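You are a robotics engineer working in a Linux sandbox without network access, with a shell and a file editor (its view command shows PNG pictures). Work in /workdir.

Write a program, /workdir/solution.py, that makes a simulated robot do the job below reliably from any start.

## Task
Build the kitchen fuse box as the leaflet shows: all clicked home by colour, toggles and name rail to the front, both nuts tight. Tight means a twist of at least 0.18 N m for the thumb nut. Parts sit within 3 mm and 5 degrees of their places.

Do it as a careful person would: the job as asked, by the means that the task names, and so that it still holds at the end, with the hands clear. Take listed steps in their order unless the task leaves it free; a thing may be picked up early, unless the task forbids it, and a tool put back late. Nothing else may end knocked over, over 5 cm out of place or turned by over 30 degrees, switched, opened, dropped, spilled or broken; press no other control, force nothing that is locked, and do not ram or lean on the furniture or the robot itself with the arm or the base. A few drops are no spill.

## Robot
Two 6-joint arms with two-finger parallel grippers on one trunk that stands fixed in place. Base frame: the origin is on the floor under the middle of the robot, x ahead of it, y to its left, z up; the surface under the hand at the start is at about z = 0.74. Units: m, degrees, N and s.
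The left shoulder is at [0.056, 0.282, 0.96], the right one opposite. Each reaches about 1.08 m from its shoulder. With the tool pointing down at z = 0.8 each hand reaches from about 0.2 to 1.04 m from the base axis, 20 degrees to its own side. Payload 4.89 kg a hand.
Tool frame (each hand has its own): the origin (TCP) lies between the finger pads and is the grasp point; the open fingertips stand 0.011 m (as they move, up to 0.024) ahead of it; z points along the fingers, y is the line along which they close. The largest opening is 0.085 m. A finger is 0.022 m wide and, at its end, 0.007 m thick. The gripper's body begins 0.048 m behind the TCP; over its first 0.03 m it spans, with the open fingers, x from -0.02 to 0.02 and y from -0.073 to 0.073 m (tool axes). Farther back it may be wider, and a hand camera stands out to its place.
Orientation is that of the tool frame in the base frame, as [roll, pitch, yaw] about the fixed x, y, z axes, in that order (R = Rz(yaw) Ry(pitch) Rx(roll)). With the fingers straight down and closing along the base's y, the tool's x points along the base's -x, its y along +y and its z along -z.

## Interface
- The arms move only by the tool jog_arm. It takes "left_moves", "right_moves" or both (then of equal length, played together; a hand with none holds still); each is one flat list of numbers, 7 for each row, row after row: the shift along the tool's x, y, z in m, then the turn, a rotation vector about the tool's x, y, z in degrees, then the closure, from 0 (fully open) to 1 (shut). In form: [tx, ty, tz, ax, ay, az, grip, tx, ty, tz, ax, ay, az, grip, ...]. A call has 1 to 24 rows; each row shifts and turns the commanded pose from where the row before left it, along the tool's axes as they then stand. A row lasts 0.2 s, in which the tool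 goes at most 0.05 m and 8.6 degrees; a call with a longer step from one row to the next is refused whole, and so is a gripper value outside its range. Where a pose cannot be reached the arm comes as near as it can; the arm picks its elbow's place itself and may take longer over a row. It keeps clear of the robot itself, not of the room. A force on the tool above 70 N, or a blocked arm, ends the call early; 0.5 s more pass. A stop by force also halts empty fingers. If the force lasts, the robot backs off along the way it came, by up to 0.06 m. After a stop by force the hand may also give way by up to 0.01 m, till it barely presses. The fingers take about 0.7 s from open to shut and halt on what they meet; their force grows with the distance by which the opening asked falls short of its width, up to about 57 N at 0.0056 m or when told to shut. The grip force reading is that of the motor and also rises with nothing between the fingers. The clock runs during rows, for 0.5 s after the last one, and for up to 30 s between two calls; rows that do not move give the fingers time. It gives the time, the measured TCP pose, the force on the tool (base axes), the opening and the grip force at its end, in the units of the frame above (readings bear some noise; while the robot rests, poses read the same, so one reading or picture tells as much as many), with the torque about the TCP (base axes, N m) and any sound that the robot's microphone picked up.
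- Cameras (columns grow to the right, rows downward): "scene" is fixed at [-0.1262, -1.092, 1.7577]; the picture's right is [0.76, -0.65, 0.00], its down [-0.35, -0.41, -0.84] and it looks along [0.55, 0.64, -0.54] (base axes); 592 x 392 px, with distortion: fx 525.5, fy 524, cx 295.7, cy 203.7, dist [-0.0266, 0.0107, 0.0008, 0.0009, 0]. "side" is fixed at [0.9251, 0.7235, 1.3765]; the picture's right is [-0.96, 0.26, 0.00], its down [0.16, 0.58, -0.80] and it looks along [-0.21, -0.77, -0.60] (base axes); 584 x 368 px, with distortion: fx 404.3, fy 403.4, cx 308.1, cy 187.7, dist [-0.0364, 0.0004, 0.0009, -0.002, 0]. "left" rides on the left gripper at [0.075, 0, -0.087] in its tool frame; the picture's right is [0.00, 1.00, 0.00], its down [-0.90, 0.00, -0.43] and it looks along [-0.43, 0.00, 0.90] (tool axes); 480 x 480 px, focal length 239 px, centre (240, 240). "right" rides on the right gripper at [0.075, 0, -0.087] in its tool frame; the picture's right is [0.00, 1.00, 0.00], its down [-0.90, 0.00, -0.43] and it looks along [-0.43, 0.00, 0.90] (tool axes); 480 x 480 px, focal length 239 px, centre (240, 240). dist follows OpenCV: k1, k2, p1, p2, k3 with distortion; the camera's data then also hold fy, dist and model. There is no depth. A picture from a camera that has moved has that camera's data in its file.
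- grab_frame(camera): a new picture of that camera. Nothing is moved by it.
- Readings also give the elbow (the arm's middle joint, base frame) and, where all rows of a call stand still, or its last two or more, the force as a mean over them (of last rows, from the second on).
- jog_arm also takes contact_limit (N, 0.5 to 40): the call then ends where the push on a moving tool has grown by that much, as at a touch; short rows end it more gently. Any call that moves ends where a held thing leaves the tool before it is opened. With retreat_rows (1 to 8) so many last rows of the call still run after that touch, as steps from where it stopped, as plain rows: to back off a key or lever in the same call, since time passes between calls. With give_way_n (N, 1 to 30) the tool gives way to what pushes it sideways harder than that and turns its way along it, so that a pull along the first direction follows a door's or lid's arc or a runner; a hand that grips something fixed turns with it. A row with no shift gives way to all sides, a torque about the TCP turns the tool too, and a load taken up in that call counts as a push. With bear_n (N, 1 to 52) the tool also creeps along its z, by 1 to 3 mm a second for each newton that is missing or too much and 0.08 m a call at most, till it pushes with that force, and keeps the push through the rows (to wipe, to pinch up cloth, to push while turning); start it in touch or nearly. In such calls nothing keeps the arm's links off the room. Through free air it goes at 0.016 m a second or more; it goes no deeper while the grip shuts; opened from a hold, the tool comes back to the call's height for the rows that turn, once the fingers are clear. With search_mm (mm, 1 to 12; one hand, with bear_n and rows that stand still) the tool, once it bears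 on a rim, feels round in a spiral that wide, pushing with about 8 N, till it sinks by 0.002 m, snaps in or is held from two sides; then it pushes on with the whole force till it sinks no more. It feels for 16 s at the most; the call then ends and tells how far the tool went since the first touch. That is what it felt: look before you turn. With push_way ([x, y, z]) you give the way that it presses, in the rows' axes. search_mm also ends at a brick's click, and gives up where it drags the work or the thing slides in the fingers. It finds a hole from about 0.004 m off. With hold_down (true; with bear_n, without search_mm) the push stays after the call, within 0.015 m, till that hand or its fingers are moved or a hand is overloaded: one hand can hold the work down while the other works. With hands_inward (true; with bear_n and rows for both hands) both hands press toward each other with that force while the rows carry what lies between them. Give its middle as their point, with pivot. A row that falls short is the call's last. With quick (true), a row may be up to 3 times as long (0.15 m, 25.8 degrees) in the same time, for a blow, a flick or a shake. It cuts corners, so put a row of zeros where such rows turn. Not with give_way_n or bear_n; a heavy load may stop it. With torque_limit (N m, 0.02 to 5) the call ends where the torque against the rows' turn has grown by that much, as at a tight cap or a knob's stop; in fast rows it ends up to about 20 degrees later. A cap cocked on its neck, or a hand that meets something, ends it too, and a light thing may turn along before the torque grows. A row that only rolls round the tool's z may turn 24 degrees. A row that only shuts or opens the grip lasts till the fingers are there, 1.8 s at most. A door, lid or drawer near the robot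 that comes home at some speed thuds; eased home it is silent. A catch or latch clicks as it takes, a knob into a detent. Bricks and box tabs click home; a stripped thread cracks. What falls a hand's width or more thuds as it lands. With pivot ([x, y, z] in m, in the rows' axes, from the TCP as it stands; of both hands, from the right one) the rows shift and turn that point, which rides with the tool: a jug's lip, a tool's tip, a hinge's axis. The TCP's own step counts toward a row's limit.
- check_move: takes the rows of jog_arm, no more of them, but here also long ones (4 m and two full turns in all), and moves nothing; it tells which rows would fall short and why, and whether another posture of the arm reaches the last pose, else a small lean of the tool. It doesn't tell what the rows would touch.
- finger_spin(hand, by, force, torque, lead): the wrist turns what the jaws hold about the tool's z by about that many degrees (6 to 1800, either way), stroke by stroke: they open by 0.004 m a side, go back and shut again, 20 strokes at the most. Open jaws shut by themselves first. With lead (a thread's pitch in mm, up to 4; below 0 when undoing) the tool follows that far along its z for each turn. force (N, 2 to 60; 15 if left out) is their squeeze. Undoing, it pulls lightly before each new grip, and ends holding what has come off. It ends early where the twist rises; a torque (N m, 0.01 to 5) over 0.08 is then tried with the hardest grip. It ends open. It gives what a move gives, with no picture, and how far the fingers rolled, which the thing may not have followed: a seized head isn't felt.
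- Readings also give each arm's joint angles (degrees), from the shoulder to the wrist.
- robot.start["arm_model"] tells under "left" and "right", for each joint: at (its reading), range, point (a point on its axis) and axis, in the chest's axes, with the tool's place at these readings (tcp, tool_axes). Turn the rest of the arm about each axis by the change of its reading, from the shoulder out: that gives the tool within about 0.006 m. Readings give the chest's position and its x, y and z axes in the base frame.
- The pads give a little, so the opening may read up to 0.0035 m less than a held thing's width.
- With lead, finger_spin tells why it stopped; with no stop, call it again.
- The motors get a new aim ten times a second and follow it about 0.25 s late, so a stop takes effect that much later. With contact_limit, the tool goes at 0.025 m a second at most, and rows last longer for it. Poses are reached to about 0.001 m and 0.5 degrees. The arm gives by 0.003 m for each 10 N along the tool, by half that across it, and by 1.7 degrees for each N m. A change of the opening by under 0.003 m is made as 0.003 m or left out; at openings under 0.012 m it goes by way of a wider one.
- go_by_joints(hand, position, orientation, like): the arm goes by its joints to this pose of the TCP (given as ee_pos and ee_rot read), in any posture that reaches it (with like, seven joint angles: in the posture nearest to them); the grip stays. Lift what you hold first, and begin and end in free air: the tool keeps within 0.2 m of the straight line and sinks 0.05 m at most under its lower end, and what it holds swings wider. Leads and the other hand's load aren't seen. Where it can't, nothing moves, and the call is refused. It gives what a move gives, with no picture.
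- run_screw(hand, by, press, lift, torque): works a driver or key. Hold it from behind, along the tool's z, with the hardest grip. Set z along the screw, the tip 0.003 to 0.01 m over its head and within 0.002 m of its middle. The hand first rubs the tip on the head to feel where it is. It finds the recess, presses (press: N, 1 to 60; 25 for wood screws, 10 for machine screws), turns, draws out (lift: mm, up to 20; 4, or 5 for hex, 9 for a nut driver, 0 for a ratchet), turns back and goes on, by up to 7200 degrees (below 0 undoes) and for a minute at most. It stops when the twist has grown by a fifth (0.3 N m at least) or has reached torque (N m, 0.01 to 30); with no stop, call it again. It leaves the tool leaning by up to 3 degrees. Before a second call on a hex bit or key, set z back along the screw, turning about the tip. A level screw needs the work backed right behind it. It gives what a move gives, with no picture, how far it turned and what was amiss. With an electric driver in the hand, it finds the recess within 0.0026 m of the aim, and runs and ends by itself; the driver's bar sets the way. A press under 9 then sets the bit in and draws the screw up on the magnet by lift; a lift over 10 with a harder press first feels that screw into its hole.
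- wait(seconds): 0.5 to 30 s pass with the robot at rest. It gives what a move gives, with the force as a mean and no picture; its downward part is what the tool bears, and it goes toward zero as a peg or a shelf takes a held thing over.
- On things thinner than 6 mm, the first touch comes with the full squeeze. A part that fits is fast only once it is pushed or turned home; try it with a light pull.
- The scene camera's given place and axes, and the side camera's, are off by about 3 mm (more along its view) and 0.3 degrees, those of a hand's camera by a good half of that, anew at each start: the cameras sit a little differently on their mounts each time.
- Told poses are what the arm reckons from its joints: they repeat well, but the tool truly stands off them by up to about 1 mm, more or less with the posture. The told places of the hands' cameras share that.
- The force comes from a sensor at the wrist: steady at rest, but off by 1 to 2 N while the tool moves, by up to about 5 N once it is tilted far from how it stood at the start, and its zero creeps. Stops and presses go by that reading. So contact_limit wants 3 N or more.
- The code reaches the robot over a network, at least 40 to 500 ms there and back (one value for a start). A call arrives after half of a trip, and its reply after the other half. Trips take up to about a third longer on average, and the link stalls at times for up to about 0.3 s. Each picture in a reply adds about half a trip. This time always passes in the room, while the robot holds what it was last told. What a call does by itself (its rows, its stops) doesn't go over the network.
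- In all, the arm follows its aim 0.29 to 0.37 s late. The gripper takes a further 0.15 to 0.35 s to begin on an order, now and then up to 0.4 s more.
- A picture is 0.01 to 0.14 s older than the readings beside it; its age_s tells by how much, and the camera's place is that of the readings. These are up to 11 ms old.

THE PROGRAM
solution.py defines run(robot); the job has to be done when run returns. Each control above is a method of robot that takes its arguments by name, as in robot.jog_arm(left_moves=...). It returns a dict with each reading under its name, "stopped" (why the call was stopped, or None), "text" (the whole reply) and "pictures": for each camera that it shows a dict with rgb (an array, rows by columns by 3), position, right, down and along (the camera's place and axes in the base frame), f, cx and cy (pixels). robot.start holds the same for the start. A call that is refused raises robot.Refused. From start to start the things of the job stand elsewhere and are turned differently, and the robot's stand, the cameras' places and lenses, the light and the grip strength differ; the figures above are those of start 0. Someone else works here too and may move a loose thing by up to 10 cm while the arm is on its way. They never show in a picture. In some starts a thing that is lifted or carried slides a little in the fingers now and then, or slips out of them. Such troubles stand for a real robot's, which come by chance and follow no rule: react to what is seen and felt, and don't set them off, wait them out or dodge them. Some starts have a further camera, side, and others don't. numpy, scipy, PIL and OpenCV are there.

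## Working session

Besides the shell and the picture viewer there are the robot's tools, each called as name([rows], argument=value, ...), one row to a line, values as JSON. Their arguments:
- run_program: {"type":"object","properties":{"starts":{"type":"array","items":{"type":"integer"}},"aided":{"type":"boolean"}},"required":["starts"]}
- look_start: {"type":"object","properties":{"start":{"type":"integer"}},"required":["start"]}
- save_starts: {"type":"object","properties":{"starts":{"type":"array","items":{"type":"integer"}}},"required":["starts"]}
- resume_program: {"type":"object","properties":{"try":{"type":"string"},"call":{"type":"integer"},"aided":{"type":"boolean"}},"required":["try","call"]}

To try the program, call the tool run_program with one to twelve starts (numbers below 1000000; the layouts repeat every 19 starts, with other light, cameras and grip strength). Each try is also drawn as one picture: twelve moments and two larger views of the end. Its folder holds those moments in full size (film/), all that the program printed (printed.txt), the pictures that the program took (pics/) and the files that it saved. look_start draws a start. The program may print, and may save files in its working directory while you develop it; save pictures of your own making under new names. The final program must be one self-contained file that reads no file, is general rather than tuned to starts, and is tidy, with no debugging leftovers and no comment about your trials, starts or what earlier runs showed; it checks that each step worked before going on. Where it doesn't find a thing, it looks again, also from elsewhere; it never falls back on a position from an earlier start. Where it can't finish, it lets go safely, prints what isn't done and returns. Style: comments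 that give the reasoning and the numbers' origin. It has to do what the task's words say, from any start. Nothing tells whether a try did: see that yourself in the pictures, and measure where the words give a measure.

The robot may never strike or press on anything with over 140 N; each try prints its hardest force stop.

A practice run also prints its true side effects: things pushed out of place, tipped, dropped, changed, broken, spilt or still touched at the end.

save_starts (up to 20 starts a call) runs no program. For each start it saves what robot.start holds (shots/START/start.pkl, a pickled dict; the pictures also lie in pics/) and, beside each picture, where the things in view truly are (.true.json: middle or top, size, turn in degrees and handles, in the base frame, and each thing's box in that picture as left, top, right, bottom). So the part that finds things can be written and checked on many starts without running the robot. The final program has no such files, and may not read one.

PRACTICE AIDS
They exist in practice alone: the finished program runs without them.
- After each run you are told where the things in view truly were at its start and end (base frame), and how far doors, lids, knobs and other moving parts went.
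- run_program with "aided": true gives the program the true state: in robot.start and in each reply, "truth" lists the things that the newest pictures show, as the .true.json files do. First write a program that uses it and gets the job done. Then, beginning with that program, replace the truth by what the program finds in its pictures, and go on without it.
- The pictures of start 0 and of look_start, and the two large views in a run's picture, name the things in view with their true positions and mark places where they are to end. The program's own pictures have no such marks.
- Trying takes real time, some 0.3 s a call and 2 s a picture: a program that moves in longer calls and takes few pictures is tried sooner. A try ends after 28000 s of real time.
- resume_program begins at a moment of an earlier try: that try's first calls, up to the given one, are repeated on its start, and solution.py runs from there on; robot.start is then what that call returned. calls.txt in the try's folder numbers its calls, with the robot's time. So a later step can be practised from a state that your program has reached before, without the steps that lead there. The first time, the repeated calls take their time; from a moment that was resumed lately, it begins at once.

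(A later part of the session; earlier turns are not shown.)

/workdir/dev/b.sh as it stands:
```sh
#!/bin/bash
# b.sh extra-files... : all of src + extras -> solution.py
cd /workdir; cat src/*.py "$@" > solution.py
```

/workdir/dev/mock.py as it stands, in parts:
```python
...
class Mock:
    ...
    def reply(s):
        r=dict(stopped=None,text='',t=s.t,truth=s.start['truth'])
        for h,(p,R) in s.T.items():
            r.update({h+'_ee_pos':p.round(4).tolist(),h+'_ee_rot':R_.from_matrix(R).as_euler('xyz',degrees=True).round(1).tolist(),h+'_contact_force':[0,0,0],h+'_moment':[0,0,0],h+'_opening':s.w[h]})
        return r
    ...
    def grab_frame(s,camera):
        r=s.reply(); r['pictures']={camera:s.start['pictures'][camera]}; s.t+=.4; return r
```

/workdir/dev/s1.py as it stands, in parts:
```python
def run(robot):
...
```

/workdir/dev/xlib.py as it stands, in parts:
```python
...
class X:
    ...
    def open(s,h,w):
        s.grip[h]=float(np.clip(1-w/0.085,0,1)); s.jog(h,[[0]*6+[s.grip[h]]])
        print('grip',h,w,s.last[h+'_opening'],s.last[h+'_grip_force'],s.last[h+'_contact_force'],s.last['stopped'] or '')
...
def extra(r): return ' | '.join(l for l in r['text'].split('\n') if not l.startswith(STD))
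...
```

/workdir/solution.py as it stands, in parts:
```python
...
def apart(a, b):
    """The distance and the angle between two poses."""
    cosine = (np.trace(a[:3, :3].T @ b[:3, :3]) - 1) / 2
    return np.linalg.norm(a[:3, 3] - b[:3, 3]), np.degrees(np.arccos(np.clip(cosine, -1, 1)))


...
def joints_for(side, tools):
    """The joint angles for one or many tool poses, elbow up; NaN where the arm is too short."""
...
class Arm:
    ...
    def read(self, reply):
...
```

run_program(starts=[19,20,21,22,23,24,25,26,27,28,29,30], aided=true)

```text
start 19: the program crashed; ended at 6 s after 3 calls; force stops 0; side effects: none; picture: runs/006_start19/film.png
truly, at the start (base frame, m): fuse box cover middle [0.845, 0.277, 0.787], turned -90.0 degrees; earth leakage switch middle [0.646, -0.197, 0.769], turned -78.0 degrees; hob breaker middle [0.835, -0.33, 0.787], turned -90.0 degrees; appliance breaker middle [0.705, -0.27, 0.787], turned -90.0 degrees; appliance breaker middle [0.835, -0.19, 0.787], turned -90.0 degrees; socket breaker middle [0.705, -0.375, 0.787], turned -90.0 degrees; socket breaker middle [0.835, -0.26, 0.787], turned -90.0 degrees; light breaker middle [0.705, -0.322, 0.787], turned -90.0 degrees; neutral bar middle [0.918, -0.034, 0.758], turned -159.0 degrees; earth bar middle [0.895, 0.025, 0.758], turned 158.0 degrees; comb busbar middle [0.676, 0.315, 0.774], turned -90.0 degrees; thumb nut middle [0.655, 0.19, 0.758], turned -90.0 degrees; thumb nut middle [0.716, 0.209, 0.758], turned 97.0 degrees; fuse box base middle [0.755, 0.0, 0.8], turned -90.0 degrees; wiring board middle [0.785, 0.0, 0.756], turned -90.0 degrees
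truly, at the end (base frame, m): fuse box cover middle [0.845, 0.277, 0.787], turned -90.0 degrees; earth leakage switch middle [0.646, -0.197, 0.769], turned -78.0 degrees; hob breaker middle [0.835, -0.33, 0.787], turned -90.0 degrees; appliance breaker middle [0.705, -0.27, 0.787], turned -90.0 degrees; appliance breaker middle [0.835, -0.19, 0.787], turned -90.0 degrees; socket breaker middle [0.705, -0.375, 0.787], turned -90.0 degrees; socket breaker middle [0.835, -0.26, 0.787], turned -90.0 degrees; light breaker middle [0.705, -0.322, 0.787], turned -90.0 degrees; neutral bar middle [0.918, -0.034, 0.758], turned -159.0 degrees; earth bar middle [0.895, 0.025, 0.758], turned 158.0 degrees; comb busbar middle [0.676, 0.315, 0.774], turned -90.0 degrees; thumb nut middle [0.655, 0.19, 0.758], turned -90.0 degrees; thumb nut middle [0.716, 0.209, 0.758], turned 97.0 degrees; fuse box base middle [0.755, 0.0, 0.8], turned -90.0 degrees; wiring board middle [0.785, 0.0, 0.756], turned -90.0 degrees
  err [0.57 0.2 ]
Traceback (most recent call last):
  File "solution.py", line 603, in run
    look(np.array((690.,0,750)),480,'over')
    ~~~~^^^^^^^^^^^^^^^^^^^^^^^^^^^^^^^^^^^
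  File "solution.py", line 602, in look
    a.travel(T,obs,750); print('  err',np.round(apart(a.tool,T),2)); shot(a,name)
                                                                     ~~~~^^^^^^^^
  File "solution.py", line 593, in shot
    print(name,a.side,r['t'],a.tool[:3,3].round(1),a.tool[:3,2].round(2),joints_for(a.side,a.tool).round(0),r.get(a.side+'_joint angles'))
                      ~^^^^^
KeyError: 't'

start 20: the program crashed; ended at 5 s after 3 calls; force stops 0; side effects: none; picture: runs/006_start20/film.png
truly, at the start (base frame, m): fuse box cover middle [0.845, 0.327, 0.787], turned -90.0 degrees; earth leakage switch middle [0.685, -0.136, 0.769], turned -90.0 degrees; hob breaker middle [0.835, -0.28, 0.787], turned -90.0 degrees; appliance breaker middle [0.705, -0.22, 0.787], turned -90.0 degrees; appliance breaker middle [0.835, -0.14, 0.787], turned -90.0 degrees; socket breaker middle [0.705, -0.325, 0.787], turned -90.0 degrees; socket breaker middle [0.835, -0.21, 0.787], turned -90.0 degrees; light breaker middle [0.705, -0.272, 0.787], turned -90.0 degrees; neutral bar middle [0.899, -0.046, 0.758], turned -115.0 degrees; earth bar middle [0.948, 0.21, 0.758], turned 90.0 degrees; comb busbar middle [0.676, 0.365, 0.774], turned -90.0 degrees; thumb nut middle [0.655, 0.24, 0.758], turned -90.0 degrees; thumb nut middle [0.734, 0.249, 0.758], turned -112.0 degrees; fuse box base middle [0.755, 0.05, 0.8], turned -90.0 degrees; wiring board middle [0.785, 0.05, 0.756], turned -90.0 degrees
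truly, at the end (base frame, m): fuse box cover middle [0.845, 0.327, 0.787], turned -90.0 degrees; earth leakage switch middle [0.685, -0.136, 0.769], turned -90.0 degrees; hob breaker middle [0.835, -0.28, 0.787], turned -90.0 degrees; appliance breaker middle [0.705, -0.22, 0.787], turned -90.0 degrees; appliance breaker middle [0.835, -0.14, 0.787], turned -90.0 degrees; socket breaker middle [0.705, -0.325, 0.787], turned -90.0 degrees; socket breaker middle [0.835, -0.21, 0.787], turned -90.0 degrees; light breaker middle [0.705, -0.272, 0.787], turned -90.0 degrees; neutral bar middle [0.899, -0.046, 0.758], turned -115.0 degrees; earth bar middle [0.948, 0.21, 0.758], turned 90.0 degrees; comb busbar middle [0.676, 0.365, 0.774], turned -90.0 degrees; thumb nut middle [0.655, 0.24, 0.758], turned -90.0 degrees; thumb nut middle [0.734, 0.249, 0.758], turned -112.0 degrees; fuse box base middle [0.755, 0.05, 0.8], turned -90.0 degrees; wiring board middle [0.785, 0.05, 0.756], turned -90.0 degrees
  err [0.47 0.22]
Traceback (most recent call last):
  File "solution.py", line 603, in run
    look(np.array((690.,0,750)),480,'over')
    ~~~~^^^^^^^^^^^^^^^^^^^^^^^^^^^^^^^^^^^
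  File "solution.py", line 602, in look
    a.travel(T,obs,750); print('  err',np.round(apart(a.tool,T),2)); shot(a,name)
                                                                     ~~~~^^^^^^^^
  File "solution.py", line 593, in shot
    print(name,a.side,r['t'],a.tool[:3,3].round(1),a.tool[:3,2].round(2),joints_for(a.side,a.tool).round(0),r.get(a.side+'_joint angles'))
                      ~^^^^^
KeyError: 't'

start 21: the program crashed; ended at 6 s after 3 calls; force stops 0; side effects: none; picture: runs/006_start21/film.png
truly, at the start (base frame, m): fuse box cover middle [0.745, 0.227, 0.787], turned -90.0 degrees; earth leakage switch middle [0.605, -0.25, 0.787], turned -90.0 degrees; hob breaker middle [0.735, -0.38, 0.787], turned -90.0 degrees; appliance breaker middle [0.605, -0.32, 0.787], turned -90.0 degrees; appliance breaker middle [0.735, -0.24, 0.787], turned -90.0 degrees; socket breaker middle [0.605, -0.425, 0.787], turned -90.0 degrees; socket breaker middle [0.735, -0.31, 0.787], turned -90.0 degrees; light breaker middle [0.605, -0.372, 0.787], turned -90.0 degrees; neutral bar middle [0.81, -0.11, 0.762], turned -96.0 degrees; earth bar middle [0.798, 0.071, 0.758], turned -13.0 degrees; comb busbar middle [0.576, 0.265, 0.774], turned -90.0 degrees; thumb nut middle [0.555, 0.14, 0.758], turned -90.0 degrees; thumb nut middle [0.615, 0.14, 0.758], turned -90.0 degrees; fuse box base middle [0.655, -0.05, 0.8], turned -90.0 degrees; wiring board middle [0.685, -0.05, 0.756], turned -90.0 degrees
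truly, at the end (base frame, m): fuse box cover middle [0.745, 0.227, 0.787], turned -90.0 degrees; earth leakage switch middle [0.605, -0.25, 0.787], turned -90.0 degrees; hob breaker middle [0.735, -0.38, 0.787], turned -90.0 degrees; appliance breaker middle [0.605, -0.32, 0.787], turned -90.0 degrees; appliance breaker middle [0.735, -0.24, 0.787], turned -90.0 degrees; socket breaker middle [0.605, -0.425, 0.787], turned -90.0 degrees; socket breaker middle [0.735, -0.31, 0.787], turned -90.0 degrees; light breaker middle [0.605, -0.372, 0.787], turned -90.0 degrees; neutral bar middle [0.81, -0.11, 0.762], turned -96.0 degrees; earth bar middle [0.798, 0.071, 0.758], turned -13.0 degrees; comb busbar middle [0.576, 0.265, 0.774], turned -90.0 degrees; thumb nut middle [0.555, 0.14, 0.758], turned -90.0 degrees; thumb nut middle [0.615, 0.14, 0.758], turned -90.0 degrees; fuse box base middle [0.655, -0.05, 0.8], turned -90.0 degrees; wiring board middle [0.685, -0.05, 0.756], turned -90.0 degrees; fuse box leaflet middle [0.992, -0.031, 0.873], turned -97.0 degrees
  err [0.38 0.25]
Traceback (most recent call last):
  File "solution.py", line 603, in run
    look(np.array((690.,0,750)),480,'over')
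    ~~~~^^^^^^^^^^^^^^^^^^^^^^^^^^^^^^^^^^^
  File "solution.py", line 602, in look
    a.travel(T,obs,750); print('  err',np.round(apart(a.tool,T),2)); shot(a,name)
                                                                     ~~~~^^^^^^^^
  File "solution.py", line 593, in shot
    print(name,a.side,r['t'],a.tool[:3,3].round(1),a.tool[:3,2].round(2),joints_for(a.side,a.tool).round(0),r.get(a.side+'_joint angles'))
                      ~^^^^^
KeyError: 't'

start 22: the program crashed; ended at 6 s after 3 calls; force stops 0; side effects: none; picture: runs/006_start22/film.png
truly, at the start (base frame, m): fuse box cover middle [0.845, 0.227, 0.787], turned -90.0 degrees; earth leakage switch middle [0.705, -0.25, 0.787], turned -90.0 degrees; hob breaker middle [0.835, -0.38, 0.787], turned -90.0 degrees; appliance breaker middle [0.705, -0.32, 0.787], turned -90.0 degrees; appliance breaker middle [0.835, -0.24, 0.787], turned -90.0 degrees; socket breaker middle [0.705, -0.425, 0.787], turned -90.0 degrees; socket breaker middle [0.835, -0.31, 0.787], turned -90.0 degrees; light breaker middle [0.705, -0.372, 0.787], turned -90.0 degrees; neutral bar middle [0.945, -0.126, 0.758], turned 97.0 degrees; earth bar middle [0.906, 0.055, 0.758], turned 92.0 degrees; comb busbar middle [0.676, 0.265, 0.774], turned -90.0 degrees; thumb nut middle [0.655, 0.14, 0.758], turned -90.0 degrees; thumb nut middle [0.731, 0.136, 0.758], turned -122.0 degrees; fuse box base middle [0.755, -0.05, 0.8], turned -90.0 degrees; wiring board middle [0.785, -0.05, 0.756], turned -90.0 degrees
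truly, at the end (base frame, m): fuse box cover middle [0.845, 0.227, 0.787], turned -90.0 degrees; earth leakage switch middle [0.705, -0.25, 0.787], turned -90.0 degrees; hob breaker middle [0.835, -0.38, 0.787], turned -90.0 degrees; appliance breaker middle [0.705, -0.32, 0.787], turned -90.0 degrees; appliance breaker middle [0.835, -0.24, 0.787], turned -90.0 degrees; socket breaker middle [0.705, -0.425, 0.787], turned -90.0 degrees; socket breaker middle [0.835, -0.31, 0.787], turned -90.0 degrees; light breaker middle [0.705, -0.372, 0.787], turned -90.0 degrees; neutral bar middle [0.945, -0.126, 0.758], turned 97.0 degrees; earth bar middle [0.906, 0.055, 0.758], turned 92.0 degrees; comb busbar middle [0.676, 0.265, 0.774], turned -90.0 degrees; thumb nut middle [0.655, 0.14, 0.758], turned -90.0 degrees; thumb nut middle [0.731, 0.136, 0.758], turned -122.0 degrees; fuse box base middle [0.755, -0.05, 0.8], turned -90.0 degrees; wiring board middle [0.785, -0.05, 0.756], turned -90.0 degrees
  err [0.63 0.22]
Traceback (most recent call last):
  File "solution.py", line 603, in run
    look(np.array((690.,0,750)),480,'over')
    ~~~~^^^^^^^^^^^^^^^^^^^^^^^^^^^^^^^^^^^
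  File "solution.py", line 602, in look
    a.travel(T,obs,750); print('  err',np.round(apart(a.tool,T),2)); shot(a,name)
                                                                     ~~~~^^^^^^^^
  File "solution.py", line 593, in shot
    print(name,a.side,r['t'],a.tool[:3,3].round(1),a.tool[:3,2].round(2),joints_for(a.side,a.tool).round(0),r.get(a.side+'_joint angles'))
                      ~^^^^^
KeyError: 't'

start 23: the program crashed; ended at 7 s after 3 calls; force stops 0; side effects: none; picture: runs/006_start23/film.png
truly, at the start (base frame, m): fuse box cover middle [0.895, 0.227, 0.787], turned -90.0 degrees; earth leakage switch middle [0.661, -0.361, 0.769], turned -177.0 degrees; hob breaker middle [0.885, -0.38, 0.787], turned -90.0 degrees; appliance breaker middle [0.755, -0.32, 0.787], turned -90.0 degrees; appliance breaker middle [0.885, -0.24, 0.787], turned -90.0 degrees; socket breaker middle [0.755, -0.425, 0.787], turned -90.0 degrees; socket breaker middle [0.885, -0.31, 0.787], turned -90.0 degrees; light breaker middle [0.755, -0.372, 0.787], turned -90.0 degrees; neutral bar middle [0.925, -0.084, 0.758], turned -106.0 degrees; earth bar middle [0.931, 0.031, 0.758], turned 63.0 degrees; comb busbar middle [0.726, 0.265, 0.774], turned -90.0 degrees; thumb nut middle [0.705, 0.14, 0.758], turned -90.0 degrees; thumb nut middle [0.765, 0.14, 0.758], turned -90.0 degrees; fuse box base middle [0.805, -0.05, 0.8], turned -90.0 degrees; wiring board middle [0.835, -0.05, 0.756], turned -90.0 degrees
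truly, at the end (base frame, m): fuse box cover middle [0.895, 0.227, 0.787], turned -90.0 degrees; earth leakage switch middle [0.661, -0.361, 0.769], turned -177.0 degrees; hob breaker middle [0.885, -0.38, 0.787], turned -90.0 degrees; appliance breaker middle [0.755, -0.32, 0.787], turned -90.0 degrees; appliance breaker middle [0.885, -0.24, 0.787], turned -90.0 degrees; socket breaker middle [0.755, -0.425, 0.787], turned -90.0 degrees; socket breaker middle [0.885, -0.31, 0.787], turned -90.0 degrees; light breaker middle [0.755, -0.372, 0.787], turned -90.0 degrees; neutral bar middle [0.925, -0.084, 0.758], turned -106.0 degrees; earth bar middle [0.931, 0.031, 0.758], turned 63.0 degrees; comb busbar middle [0.726, 0.265, 0.774], turned -90.0 degrees; thumb nut middle [0.705, 0.14, 0.758], turned -90.0 degrees; thumb nut middle [0.765, 0.14, 0.758], turned -90.0 degrees; fuse box base middle [0.805, -0.05, 0.8], turned -90.0 degrees; wiring board middle [0.835, -0.05, 0.756], turned -90.0 degrees
  err [0.72 0.17]
Traceback (most recent call last):
  File "solution.py", line 603, in run
    look(np.array((690.,0,750)),480,'over')
    ~~~~^^^^^^^^^^^^^^^^^^^^^^^^^^^^^^^^^^^
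  File "solution.py", line 602, in look
    a.travel(T,obs,750); print('  err',np.round(apart(a.tool,T),2)); shot(a,name)
                                                                     ~~~~^^^^^^^^
  File "solution.py", line 593, in shot
    print(name,a.side,r['t'],a.tool[:3,3].round(1),a.tool[:3,2].round(2),joints_for(a.side,a.tool).round(0),r.get(a.side+'_joint angles'))
                      ~^^^^^
KeyError: 't'

start 24: the program crashed; ended at 6 s after 3 calls; force stops 0; side effects: none; picture: runs/006_start24/film.png
truly, at the start (base frame, m): fuse box cover middle [0.795, 0.377, 0.787], turned -90.0 degrees; earth leakage switch middle [0.844, 0.134, 0.769], turned -134.0 degrees; hob breaker middle [0.785, -0.23, 0.787], turned -90.0 degrees; appliance breaker middle [0.655, -0.17, 0.787], turned -90.0 degrees; appliance breaker middle [0.785, -0.09, 0.787], turned -90.0 degrees; socket breaker middle [0.655, -0.275, 0.787], turned -90.0 degrees; socket breaker middle [0.785, -0.16, 0.787], turned -90.0 degrees; light breaker middle [0.655, -0.222, 0.787], turned -90.0 degrees; neutral bar middle [0.868, 0.033, 0.758], turned 83.0 degrees; earth bar middle [0.903, 0.262, 0.758], turned 100.0 degrees; comb busbar middle [0.626, 0.415, 0.774], turned -90.0 degrees; thumb nut middle [0.605, 0.29, 0.758], turned -90.0 degrees; thumb nut middle [0.665, 0.29, 0.758], turned -90.0 degrees; fuse box base middle [0.705, 0.1, 0.8], turned -90.0 degrees; wiring board middle [0.735, 0.1, 0.756], turned -90.0 degrees
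truly, at the end (base frame, m): fuse box cover middle [0.795, 0.377, 0.787], turned -90.0 degrees; earth leakage switch middle [0.844, 0.134, 0.769], turned -134.0 degrees; hob breaker middle [0.785, -0.23, 0.787], turned -90.0 degrees; appliance breaker middle [0.655, -0.17, 0.787], turned -90.0 degrees; appliance breaker middle [0.785, -0.09, 0.787], turned -90.0 degrees; socket breaker middle [0.655, -0.275, 0.787], turned -90.0 degrees; socket breaker middle [0.785, -0.16, 0.787], turned -90.0 degrees; light breaker middle [0.655, -0.222, 0.787], turned -90.0 degrees; neutral bar middle [0.868, 0.033, 0.758], turned 83.0 degrees; earth bar middle [0.903, 0.262, 0.758], turned 100.0 degrees; comb busbar middle [0.626, 0.415, 0.774], turned -90.0 degrees; thumb nut middle [0.605, 0.29, 0.758], turned -90.0 degrees; thumb nut middle [0.665, 0.29, 0.758], turned -90.0 degrees; fuse box base middle [0.705, 0.1, 0.8], turned -90.0 degrees; wiring board middle [0.735, 0.1, 0.756], turned -90.0 degrees
  err [0.81 0.28]
Traceback (most recent call last):
  File "solution.py", line 603, in run
    look(np.array((690.,0,750)),480,'over')
    ~~~~^^^^^^^^^^^^^^^^^^^^^^^^^^^^^^^^^^^
  File "solution.py", line 602, in look
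    a.travel(T,obs,750); print('  err',np.round(apart(a.tool,T),2)); shot(a,name)
                                                                     ~~~~^^^^^^^^
  File "solution.py", line 593, in shot
    print(name,a.side,r['t'],a.tool[:3,3].round(1),a.tool[:3,2].round(2),joints_for(a.side,a.tool).round(0),r.get(a.side+'_joint angles'))
                      ~^^^^^
KeyError: 't'

start 25: the program crashed; ended at 6 s after 3 calls; force stops 0; side effects: none; picture: runs/006_start25/film.png
truly, at the start (base frame, m): fuse box cover middle [0.745, 0.227, 0.787], turned -90.0 degrees; earth leakage switch middle [0.521, -0.296, 0.769], turned 168.0 degrees; hob breaker middle [0.735, -0.38, 0.787], turned -90.0 degrees; appliance breaker middle [0.605, -0.32, 0.787], turned -90.0 degrees; appliance breaker middle [0.735, -0.24, 0.787], turned -90.0 degrees; socket breaker middle [0.605, -0.425, 0.787], turned -90.0 degrees; socket breaker middle [0.735, -0.31, 0.787], turned -90.0 degrees; light breaker middle [0.605, -0.372, 0.787], turned -90.0 degrees; neutral bar middle [0.786, -0.121, 0.758], turned 94.0 degrees; earth bar middle [0.51, -0.048, 0.757], turned 53.0 degrees; comb busbar middle [0.576, 0.265, 0.774], turned -90.0 degrees; thumb nut middle [0.555, 0.14, 0.758], turned -90.0 degrees; thumb nut middle [0.607, 0.133, 0.758], turned -143.0 degrees; fuse box base middle [0.655, -0.05, 0.8], turned -90.0 degrees; wiring board middle [0.685, -0.05, 0.756], turned -90.0 degrees
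truly, at the end (base frame, m): fuse box cover middle [0.745, 0.227, 0.787], turned -90.0 degrees; earth leakage switch middle [0.521, -0.296, 0.769], turned 168.0 degrees; hob breaker middle [0.735, -0.38, 0.787], turned -90.0 degrees; appliance breaker middle [0.605, -0.32, 0.787], turned -90.0 degrees; appliance breaker middle [0.735, -0.24, 0.787], turned -90.0 degrees; socket breaker middle [0.605, -0.425, 0.787], turned -90.0 degrees; socket breaker middle [0.735, -0.31, 0.787], turned -90.0 degrees; light breaker middle [0.605, -0.372, 0.787], turned -90.0 degrees; neutral bar middle [0.786, -0.121, 0.758], turned 94.0 degrees; earth bar middle [0.51, -0.048, 0.757], turned 53.0 degrees; comb busbar middle [0.576, 0.265, 0.774], turned -90.0 degrees; thumb nut middle [0.555, 0.14, 0.758], turned -90.0 degrees; thumb nut middle [0.607, 0.133, 0.758], turned -143.0 degrees; fuse box base middle [0.655, -0.05, 0.8], turned -90.0 degrees; wiring board middle [0.685, -0.05, 0.756], turned -90.0 degrees; fuse box leaflet middle [0.979, -0.038, 0.873], turned -87.0 degrees
  err [0.7 0.3]
Traceback (most recent call last):
  File "solution.py", line 603, in run
    look(np.array((690.,0,750)),480,'over')
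    ~~~~^^^^^^^^^^^^^^^^^^^^^^^^^^^^^^^^^^^
  File "solution.py", line 602, in look
    a.travel(T,obs,750); print('  err',np.round(apart(a.tool,T),2)); shot(a,name)
                                                                     ~~~~^^^^^^^^
  File "solution.py", line 593, in shot
    print(name,a.side,r['t'],a.tool[:3,3].round(1),a.tool[:3,2].round(2),joints_for(a.side,a.tool).round(0),r.get(a.side+'_joint angles'))
                      ~^^^^^
KeyError: 't'

start 26: the program crashed; ended at 5 s after 3 calls; force stops 0; side effects: none; picture: runs/006_start26/film.png
truly, at the start (base frame, m): fuse box cover middle [0.895, 0.377, 0.787], turned -90.0 degrees; earth leakage switch middle [0.78, -0.095, 0.769], turned -161.0 degrees; hob breaker middle [0.885, -0.23, 0.787], turned -90.0 degrees; appliance breaker middle [0.755, -0.17, 0.787], turned -90.0 degrees; appliance breaker middle [0.885, -0.09, 0.787], turned -90.0 degrees; socket breaker middle [0.755, -0.275, 0.787], turned -90.0 degrees; socket breaker middle [0.885, -0.16, 0.787], turned -90.0 degrees; light breaker middle [0.755, -0.222, 0.787], turned -90.0 degrees; neutral bar middle [0.974, 0.02, 0.758], turned 161.0 degrees; earth bar middle [0.959, 0.217, 0.758], turned 169.0 degrees; comb busbar middle [0.726, 0.415, 0.774], turned -90.0 degrees; thumb nut middle [0.705, 0.29, 0.758], turned -90.0 degrees; thumb nut middle [0.765, 0.29, 0.758], turned -90.0 degrees
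truly, at the end (base frame, m): fuse box cover middle [0.895, 0.377, 0.787], turned -90.0 degrees; earth leakage switch middle [0.78, -0.095, 0.769], turned -161.0 degrees; hob breaker middle [0.885, -0.23, 0.787], turned -90.0 degrees; appliance breaker middle [0.755, -0.17, 0.787], turned -90.0 degrees; appliance breaker middle [0.885, -0.09, 0.787], turned -90.0 degrees; socket breaker middle [0.755, -0.275, 0.787], turned -90.0 degrees; socket breaker middle [0.885, -0.16, 0.787], turned -90.0 degrees; light breaker middle [0.755, -0.222, 0.787], turned -90.0 degrees; neutral bar middle [0.974, 0.02, 0.758], turned 161.0 degrees; earth bar middle [0.959, 0.217, 0.758], turned 169.0 degrees; comb busbar middle [0.726, 0.415, 0.774], turned -90.0 degrees; thumb nut middle [0.705, 0.29, 0.758], turned -90.0 degrees; thumb nut middle [0.765, 0.29, 0.758], turned -90.0 degrees; fuse box base middle [0.805, 0.1, 0.8], turned -90.0 degrees; wiring board middle [0.835, 0.1, 0.756], turned -90.0 degrees
  err [0.66 0.14]
Traceback (most recent call last):
  File "solution.py", line 603, in run
    look(np.array((690.,0,750)),480,'over')
    ~~~~^^^^^^^^^^^^^^^^^^^^^^^^^^^^^^^^^^^
  File "solution.py", line 602, in look
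    a.travel(T,obs,750); print('  err',np.round(apart(a.tool,T),2)); shot(a,name)
                                                                     ~~~~^^^^^^^^
  File "solution.py", line 593, in shot
    print(name,a.side,r['t'],a.tool[:3,3].round(1),a.tool[:3,2].round(2),joints_for(a.side,a.tool).round(0),r.get(a.side+'_joint angles'))
                      ~^^^^^
KeyError: 't'

start 27: the program crashed; ended at 6 s after 3 calls; force stops 0; side effects: none; picture: runs/006_start27/film.png
truly, at the start (base frame, m): fuse box cover middle [0.795, 0.327, 0.787], turned -90.0 degrees; earth leakage switch middle [0.596, -0.113, 0.769], turned 109.0 degrees; hob breaker middle [0.785, -0.28, 0.787], turned -90.0 degrees; appliance breaker middle [0.655, -0.22, 0.787], turned -90.0 degrees; appliance breaker middle [0.785, -0.14, 0.787], turned -90.0 degrees; socket breaker middle [0.655, -0.325, 0.787], turned -90.0 degrees; socket breaker middle [0.785, -0.21, 0.787], turned -90.0 degrees; light breaker middle [0.655, -0.272, 0.787], turned -90.0 degrees; neutral bar middle [0.871, -0.111, 0.758], turned 48.0 degrees; earth bar middle [0.824, 0.074, 0.758], turned 83.0 degrees; comb busbar middle [0.626, 0.365, 0.774], turned -90.0 degrees; thumb nut middle [0.605, 0.24, 0.758], turned -90.0 degrees; thumb nut middle [0.665, 0.24, 0.758], turned -90.0 degrees; fuse box base middle [0.705, 0.05, 0.8], turned -90.0 degrees; wiring board middle [0.735, 0.05, 0.756], turned -90.0 degrees
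truly, at the end (base frame, m): fuse box cover middle [0.795, 0.327, 0.787], turned -90.0 degrees; earth leakage switch middle [0.596, -0.113, 0.769], turned 109.0 degrees; hob breaker middle [0.785, -0.28, 0.787], turned -90.0 degrees; appliance breaker middle [0.655, -0.22, 0.787], turned -90.0 degrees; appliance breaker middle [0.785, -0.14, 0.787], turned -90.0 degrees; socket breaker middle [0.655, -0.325, 0.787], turned -90.0 degrees; socket breaker middle [0.785, -0.21, 0.787], turned -90.0 degrees; light breaker middle [0.655, -0.272, 0.787], turned -90.0 degrees; neutral bar middle [0.871, -0.111, 0.758], turned 48.0 degrees; earth bar middle [0.824, 0.074, 0.758], turned 83.0 degrees; comb busbar middle [0.626, 0.365, 0.774], turned -90.0 degrees; thumb nut middle [0.605, 0.24, 0.758], turned -90.0 degrees; thumb nut middle [0.665, 0.24, 0.758], turned -90.0 degrees; fuse box base middle [0.705, 0.05, 0.8], turned -90.0 degrees; wiring board middle [0.735, 0.05, 0.756], turned -90.0 degrees
  err [0.92 0.17]
Traceback (most recent call last):
  File "solution.py", line 603, in run
    look(np.array((690.,0,750)),480,'over')
    ~~~~^^^^^^^^^^^^^^^^^^^^^^^^^^^^^^^^^^^
  File "solution.py", line 602, in look
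    a.travel(T,obs,750); print('  err',np.round(apart(a.tool,T),2)); shot(a,name)
                                                                     ~~~~^^^^^^^^
  File "solution.py", line 593, in shot
    print(name,a.side,r['t'],a.tool[:3,3].round(1),a.tool[:3,2].round(2),joints_for(a.side,a.tool).round(0),r.get(a.side+'_joint angles'))
                      ~^^^^^
KeyError: 't'

start 28: the program crashed; ended at 6 s after 3 calls; force stops 0; side effects: none; picture: runs/006_start28/film.png
truly, at the start (base frame, m): fuse box cover middle [0.945, 0.177, 0.787], turned -90.0 degrees; earth leakage switch middle [0.747, -0.269, 0.769], turned 84.0 degrees; hob breaker middle [0.935, -0.43, 0.787], turned -90.0 degrees; appliance breaker middle [0.805, -0.37, 0.787], turned -90.0 degrees; appliance breaker middle [0.935, -0.29, 0.787], turned -90.0 degrees; socket breaker middle [0.805, -0.475, 0.787], turned -90.0 degrees; socket breaker middle [0.935, -0.36, 0.787], turned -90.0 degrees; light breaker middle [0.805, -0.422, 0.787], turned -90.0 degrees; neutral bar middle [0.989, -0.259, 0.758], turned -2.0 degrees; earth bar middle [1.044, -0.067, 0.758], turned 118.0 degrees; comb busbar middle [0.776, 0.215, 0.774], turned -90.0 degrees; thumb nut middle [0.755, 0.09, 0.758], turned -90.0 degrees; thumb nut middle [0.815, 0.09, 0.758], turned -90.0 degrees; fuse box base middle [0.855, -0.1, 0.8], turned -90.0 degrees; wiring board middle [0.885, -0.1, 0.756], turned -90.0 degrees
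truly, at the end (base frame, m): fuse box cover middle [0.945, 0.177, 0.787], turned -90.0 degrees; earth leakage switch middle [0.747, -0.269, 0.769], turned 84.0 degrees; hob breaker middle [0.935, -0.43, 0.787], turned -90.0 degrees; appliance breaker middle [0.805, -0.37, 0.787], turned -90.0 degrees; appliance breaker middle [0.935, -0.29, 0.787], turned -90.0 degrees; socket breaker middle [0.805, -0.475, 0.787], turned -90.0 degrees; socket breaker middle [0.935, -0.36, 0.787], turned -90.0 degrees; light breaker middle [0.805, -0.422, 0.787], turned -90.0 degrees; neutral bar middle [0.989, -0.259, 0.758], turned -2.0 degrees; earth bar middle [1.044, -0.067, 0.758], turned 118.0 degrees; comb busbar middle [0.776, 0.215, 0.774], turned -90.0 degrees; thumb nut middle [0.755, 0.09, 0.758], turned -90.0 degrees; thumb nut middle [0.815, 0.09, 0.758], turned -90.0 degrees; fuse box base middle [0.855, -0.1, 0.8], turned -90.0 degrees; wiring board middle [0.885, -0.1, 0.756], turned -90.0 degrees
  err [1.31 0.32]
Traceback (most recent call last):
  File "solution.py", line 603, in run
    look(np.array((690.,0,750)),480,'over')
    ~~~~^^^^^^^^^^^^^^^^^^^^^^^^^^^^^^^^^^^
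  File "solution.py", line 602, in look
    a.travel(T,obs,750); print('  err',np.round(apart(a.tool,T),2)); shot(a,name)
                                                                     ~~~~^^^^^^^^
  File "solution.py", line 593, in shot
    print(name,a.side,r['t'],a.tool[:3,3].round(1),a.tool[:3,2].round(2),joints_for(a.side,a.tool).round(0),r.get(a.side+'_joint angles'))
                      ~^^^^^
KeyError: 't'

start 29: the program crashed; ended at 6 s after 3 calls; force stops 0; side effects: none; picture: runs/006_start29/film.png
truly, at the start (base frame, m): fuse box cover middle [0.745, 0.327, 0.787], turned -90.0 degrees; earth leakage switch middle [0.602, -0.145, 0.769], turned 38.0 degrees; hob breaker middle [0.735, -0.28, 0.787], turned -90.0 degrees; appliance breaker middle [0.605, -0.22, 0.787], turned -90.0 degrees; appliance breaker middle [0.735, -0.14, 0.787], turned -90.0 degrees; socket breaker middle [0.605, -0.325, 0.787], turned -90.0 degrees; socket breaker middle [0.735, -0.21, 0.787], turned -90.0 degrees; light breaker middle [0.605, -0.272, 0.787], turned -90.0 degrees; neutral bar middle [0.832, -0.031, 0.758], turned 55.0 degrees; earth bar middle [0.83, 0.072, 0.758], turned -9.0 degrees; comb busbar middle [0.576, 0.365, 0.774], turned -90.0 degrees; thumb nut middle [0.555, 0.24, 0.758], turned -90.0 degrees; thumb nut middle [0.615, 0.24, 0.758], turned -90.0 degrees; fuse box base middle [0.655, 0.05, 0.8], turned -90.0 degrees; wiring board middle [0.685, 0.05, 0.756], turned -90.0 degrees
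truly, at the end (base frame, m): fuse box cover middle [0.745, 0.327, 0.787], turned -90.0 degrees; earth leakage switch middle [0.602, -0.145, 0.769], turned 38.0 degrees; hob breaker middle [0.735, -0.28, 0.787], turned -90.0 degrees; appliance breaker middle [0.605, -0.22, 0.787], turned -90.0 degrees; appliance breaker middle [0.735, -0.14, 0.787], turned -90.0 degrees; socket breaker middle [0.605, -0.325, 0.787], turned -90.0 degrees; socket breaker middle [0.735, -0.21, 0.787], turned -90.0 degrees; light breaker middle [0.605, -0.272, 0.787], turned -90.0 degrees; neutral bar middle [0.832, -0.031, 0.758], turned 55.0 degrees; earth bar middle [0.83, 0.072, 0.758], turned -9.0 degrees; comb busbar middle [0.576, 0.365, 0.774], turned -90.0 degrees; thumb nut middle [0.555, 0.24, 0.758], turned -90.0 degrees; thumb nut middle [0.615, 0.24, 0.758], turned -90.0 degrees; fuse box base middle [0.655, 0.05, 0.8], turned -90.0 degrees; wiring board middle [0.685, 0.05, 0.756], turned -90.0 degrees; fuse box leaflet middle [1.021, 0.055, 0.873], turned -81.0 degrees
  err [1.24 0.14]
Traceback (most recent call last):
  File "solution.py", line 603, in run
    look(np.array((690.,0,750)),480,'over')
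    ~~~~^^^^^^^^^^^^^^^^^^^^^^^^^^^^^^^^^^^
  File "solution.py", line 602, in look
    a.travel(T,obs,750); print('  err',np.round(apart(a.tool,T),2)); shot(a,name)
                                                                     ~~~~^^^^^^^^
  File "solution.py", line 593, in shot
    print(name,a.side,r['t'],a.tool[:3,3].round(1),a.tool[:3,2].round(2),joints_for(a.side,a.tool).round(0),r.get(a.side+'_joint angles'))
                      ~^^^^^
KeyError: 't'

start 30: the program crashed; ended at 5 s after 3 calls; force stops 0; side effects: none; picture: runs/006_start30/film.png
truly, at the start (base frame, m): fuse box cover middle [0.745, 0.327, 0.787], turned -90.0 degrees; earth leakage switch middle [0.506, -0.033, 0.767], turned 180.0 degrees; hob breaker middle [0.735, -0.28, 0.787], turned -90.0 degrees; appliance breaker middle [0.605, -0.22, 0.787], turned -90.0 degrees; appliance breaker middle [0.735, -0.14, 0.787], turned -90.0 degrees; socket breaker middle [0.605, -0.325, 0.787], turned -90.0 degrees; socket breaker middle [0.735, -0.21, 0.787], turned -90.0 degrees; light breaker middle [0.605, -0.272, 0.787], turned -90.0 degrees; neutral bar middle [0.824, 0.032, 0.758], turned 177.0 degrees; earth bar middle [0.835, 0.088, 0.758], turned 48.0 degrees; comb busbar middle [0.576, 0.365, 0.774], turned -90.0 degrees; thumb nut middle [0.555, 0.24, 0.758], turned -90.0 degrees; thumb nut middle [0.615, 0.24, 0.758], turned -90.0 degrees; fuse box base middle [0.655, 0.05, 0.8], turned -90.0 degrees; wiring board middle [0.685, 0.05, 0.756], turned -90.0 degrees
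truly, at the end (base frame, m): fuse box cover middle [0.745, 0.327, 0.787], turned -90.0 degrees; earth leakage switch middle [0.506, -0.033, 0.767], turned 180.0 degrees; hob breaker middle [0.735, -0.28, 0.787], turned -90.0 degrees; appliance breaker middle [0.605, -0.22, 0.787], turned -90.0 degrees; appliance breaker middle [0.735, -0.14, 0.787], turned -90.0 degrees; socket breaker middle [0.605, -0.325, 0.787], turned -90.0 degrees; socket breaker middle [0.735, -0.21, 0.787], turned -90.0 degrees; light breaker middle [0.605, -0.272, 0.787], turned -90.0 degrees; neutral bar middle [0.824, 0.032, 0.758], turned 177.0 degrees; earth bar middle [0.835, 0.088, 0.758], turned 48.0 degrees; comb busbar middle [0.576, 0.365, 0.774], turned -90.0 degrees; thumb nut middle [0.555, 0.24, 0.758], turned -90.0 degrees; thumb nut middle [0.615, 0.24, 0.758], turned -90.0 degrees; fuse box base middle [0.655, 0.05, 0.8], turned -90.0 degrees; fuse box leaflet middle [0.975, 0.05, 0.873], turned -90.0 degrees; wiring board middle [0.685, 0.05, 0.756], turned -90.0 degrees
  err [0.97 0.36]
Traceback (most recent call last):
  File "solution.py", line 603, in run
    look(np.array((690.,0,750)),480,'over')
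    ~~~~^^^^^^^^^^^^^^^^^^^^^^^^^^^^^^^^^^^
  File "solution.py", line 602, in look
    a.travel(T,obs,750); print('  err',np.round(apart(a.tool,T),2)); shot(a,name)
                                                                     ~~~~^^^^^^^^
  File "solution.py", line 593, in shot
    print(name,a.side,r['t'],a.tool[:3,3].round(1),a.tool[:3,2].round(2),joints_for(a.side,a.tool).round(0),r.get(a.side+'_joint angles'))
                      ~^^^^^
KeyError: 't'
```

```bash
ls /workdir/runs
```

```text
002_start0
003_start0
004_start2
005_start2
005_start3
006_start19
006_start20
006_start21
006_start22
006_start23
006_start24
006_start25
006_start26
006_start27
006_start28
006_start29
006_start30
```

```bash
cd /workdir; rm -rf runs/006_*; python3 - <<'E'
s=open('/workdir/dev/s1.py').read()
s=s.replace("""        print(name,a.side,r['t'],a.tool[:3,3].round(1),a.tool[:3,2].round(2),joints_for(a.side,a.tool).round(0),r.get(a.side+'_joint angles'))
""","")
s=s.replace("print('  err',np.round(apart(a.tool,T),2)); ","")
open('/workdir/dev/s1.py','w').write(s)
s=open('/workdir/dev/mock.py').read()
s=s.replace("r=s.reply(); r['pictures']","r=dict(text='',stopped=None,truth=s.start['truth']); r['pictures']")
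open('/workdir/dev/mock.py','w').write(s)
E
dev/b.sh dev/s1.py; python3 - <<'E'
import sys,time; sys.path.insert(0,'/workdir/dev'); from mock import *
exec(open('/workdir/solution.py').read())
for s in (0,9): run(Mock(s))
E
```

```text
(no output)
```

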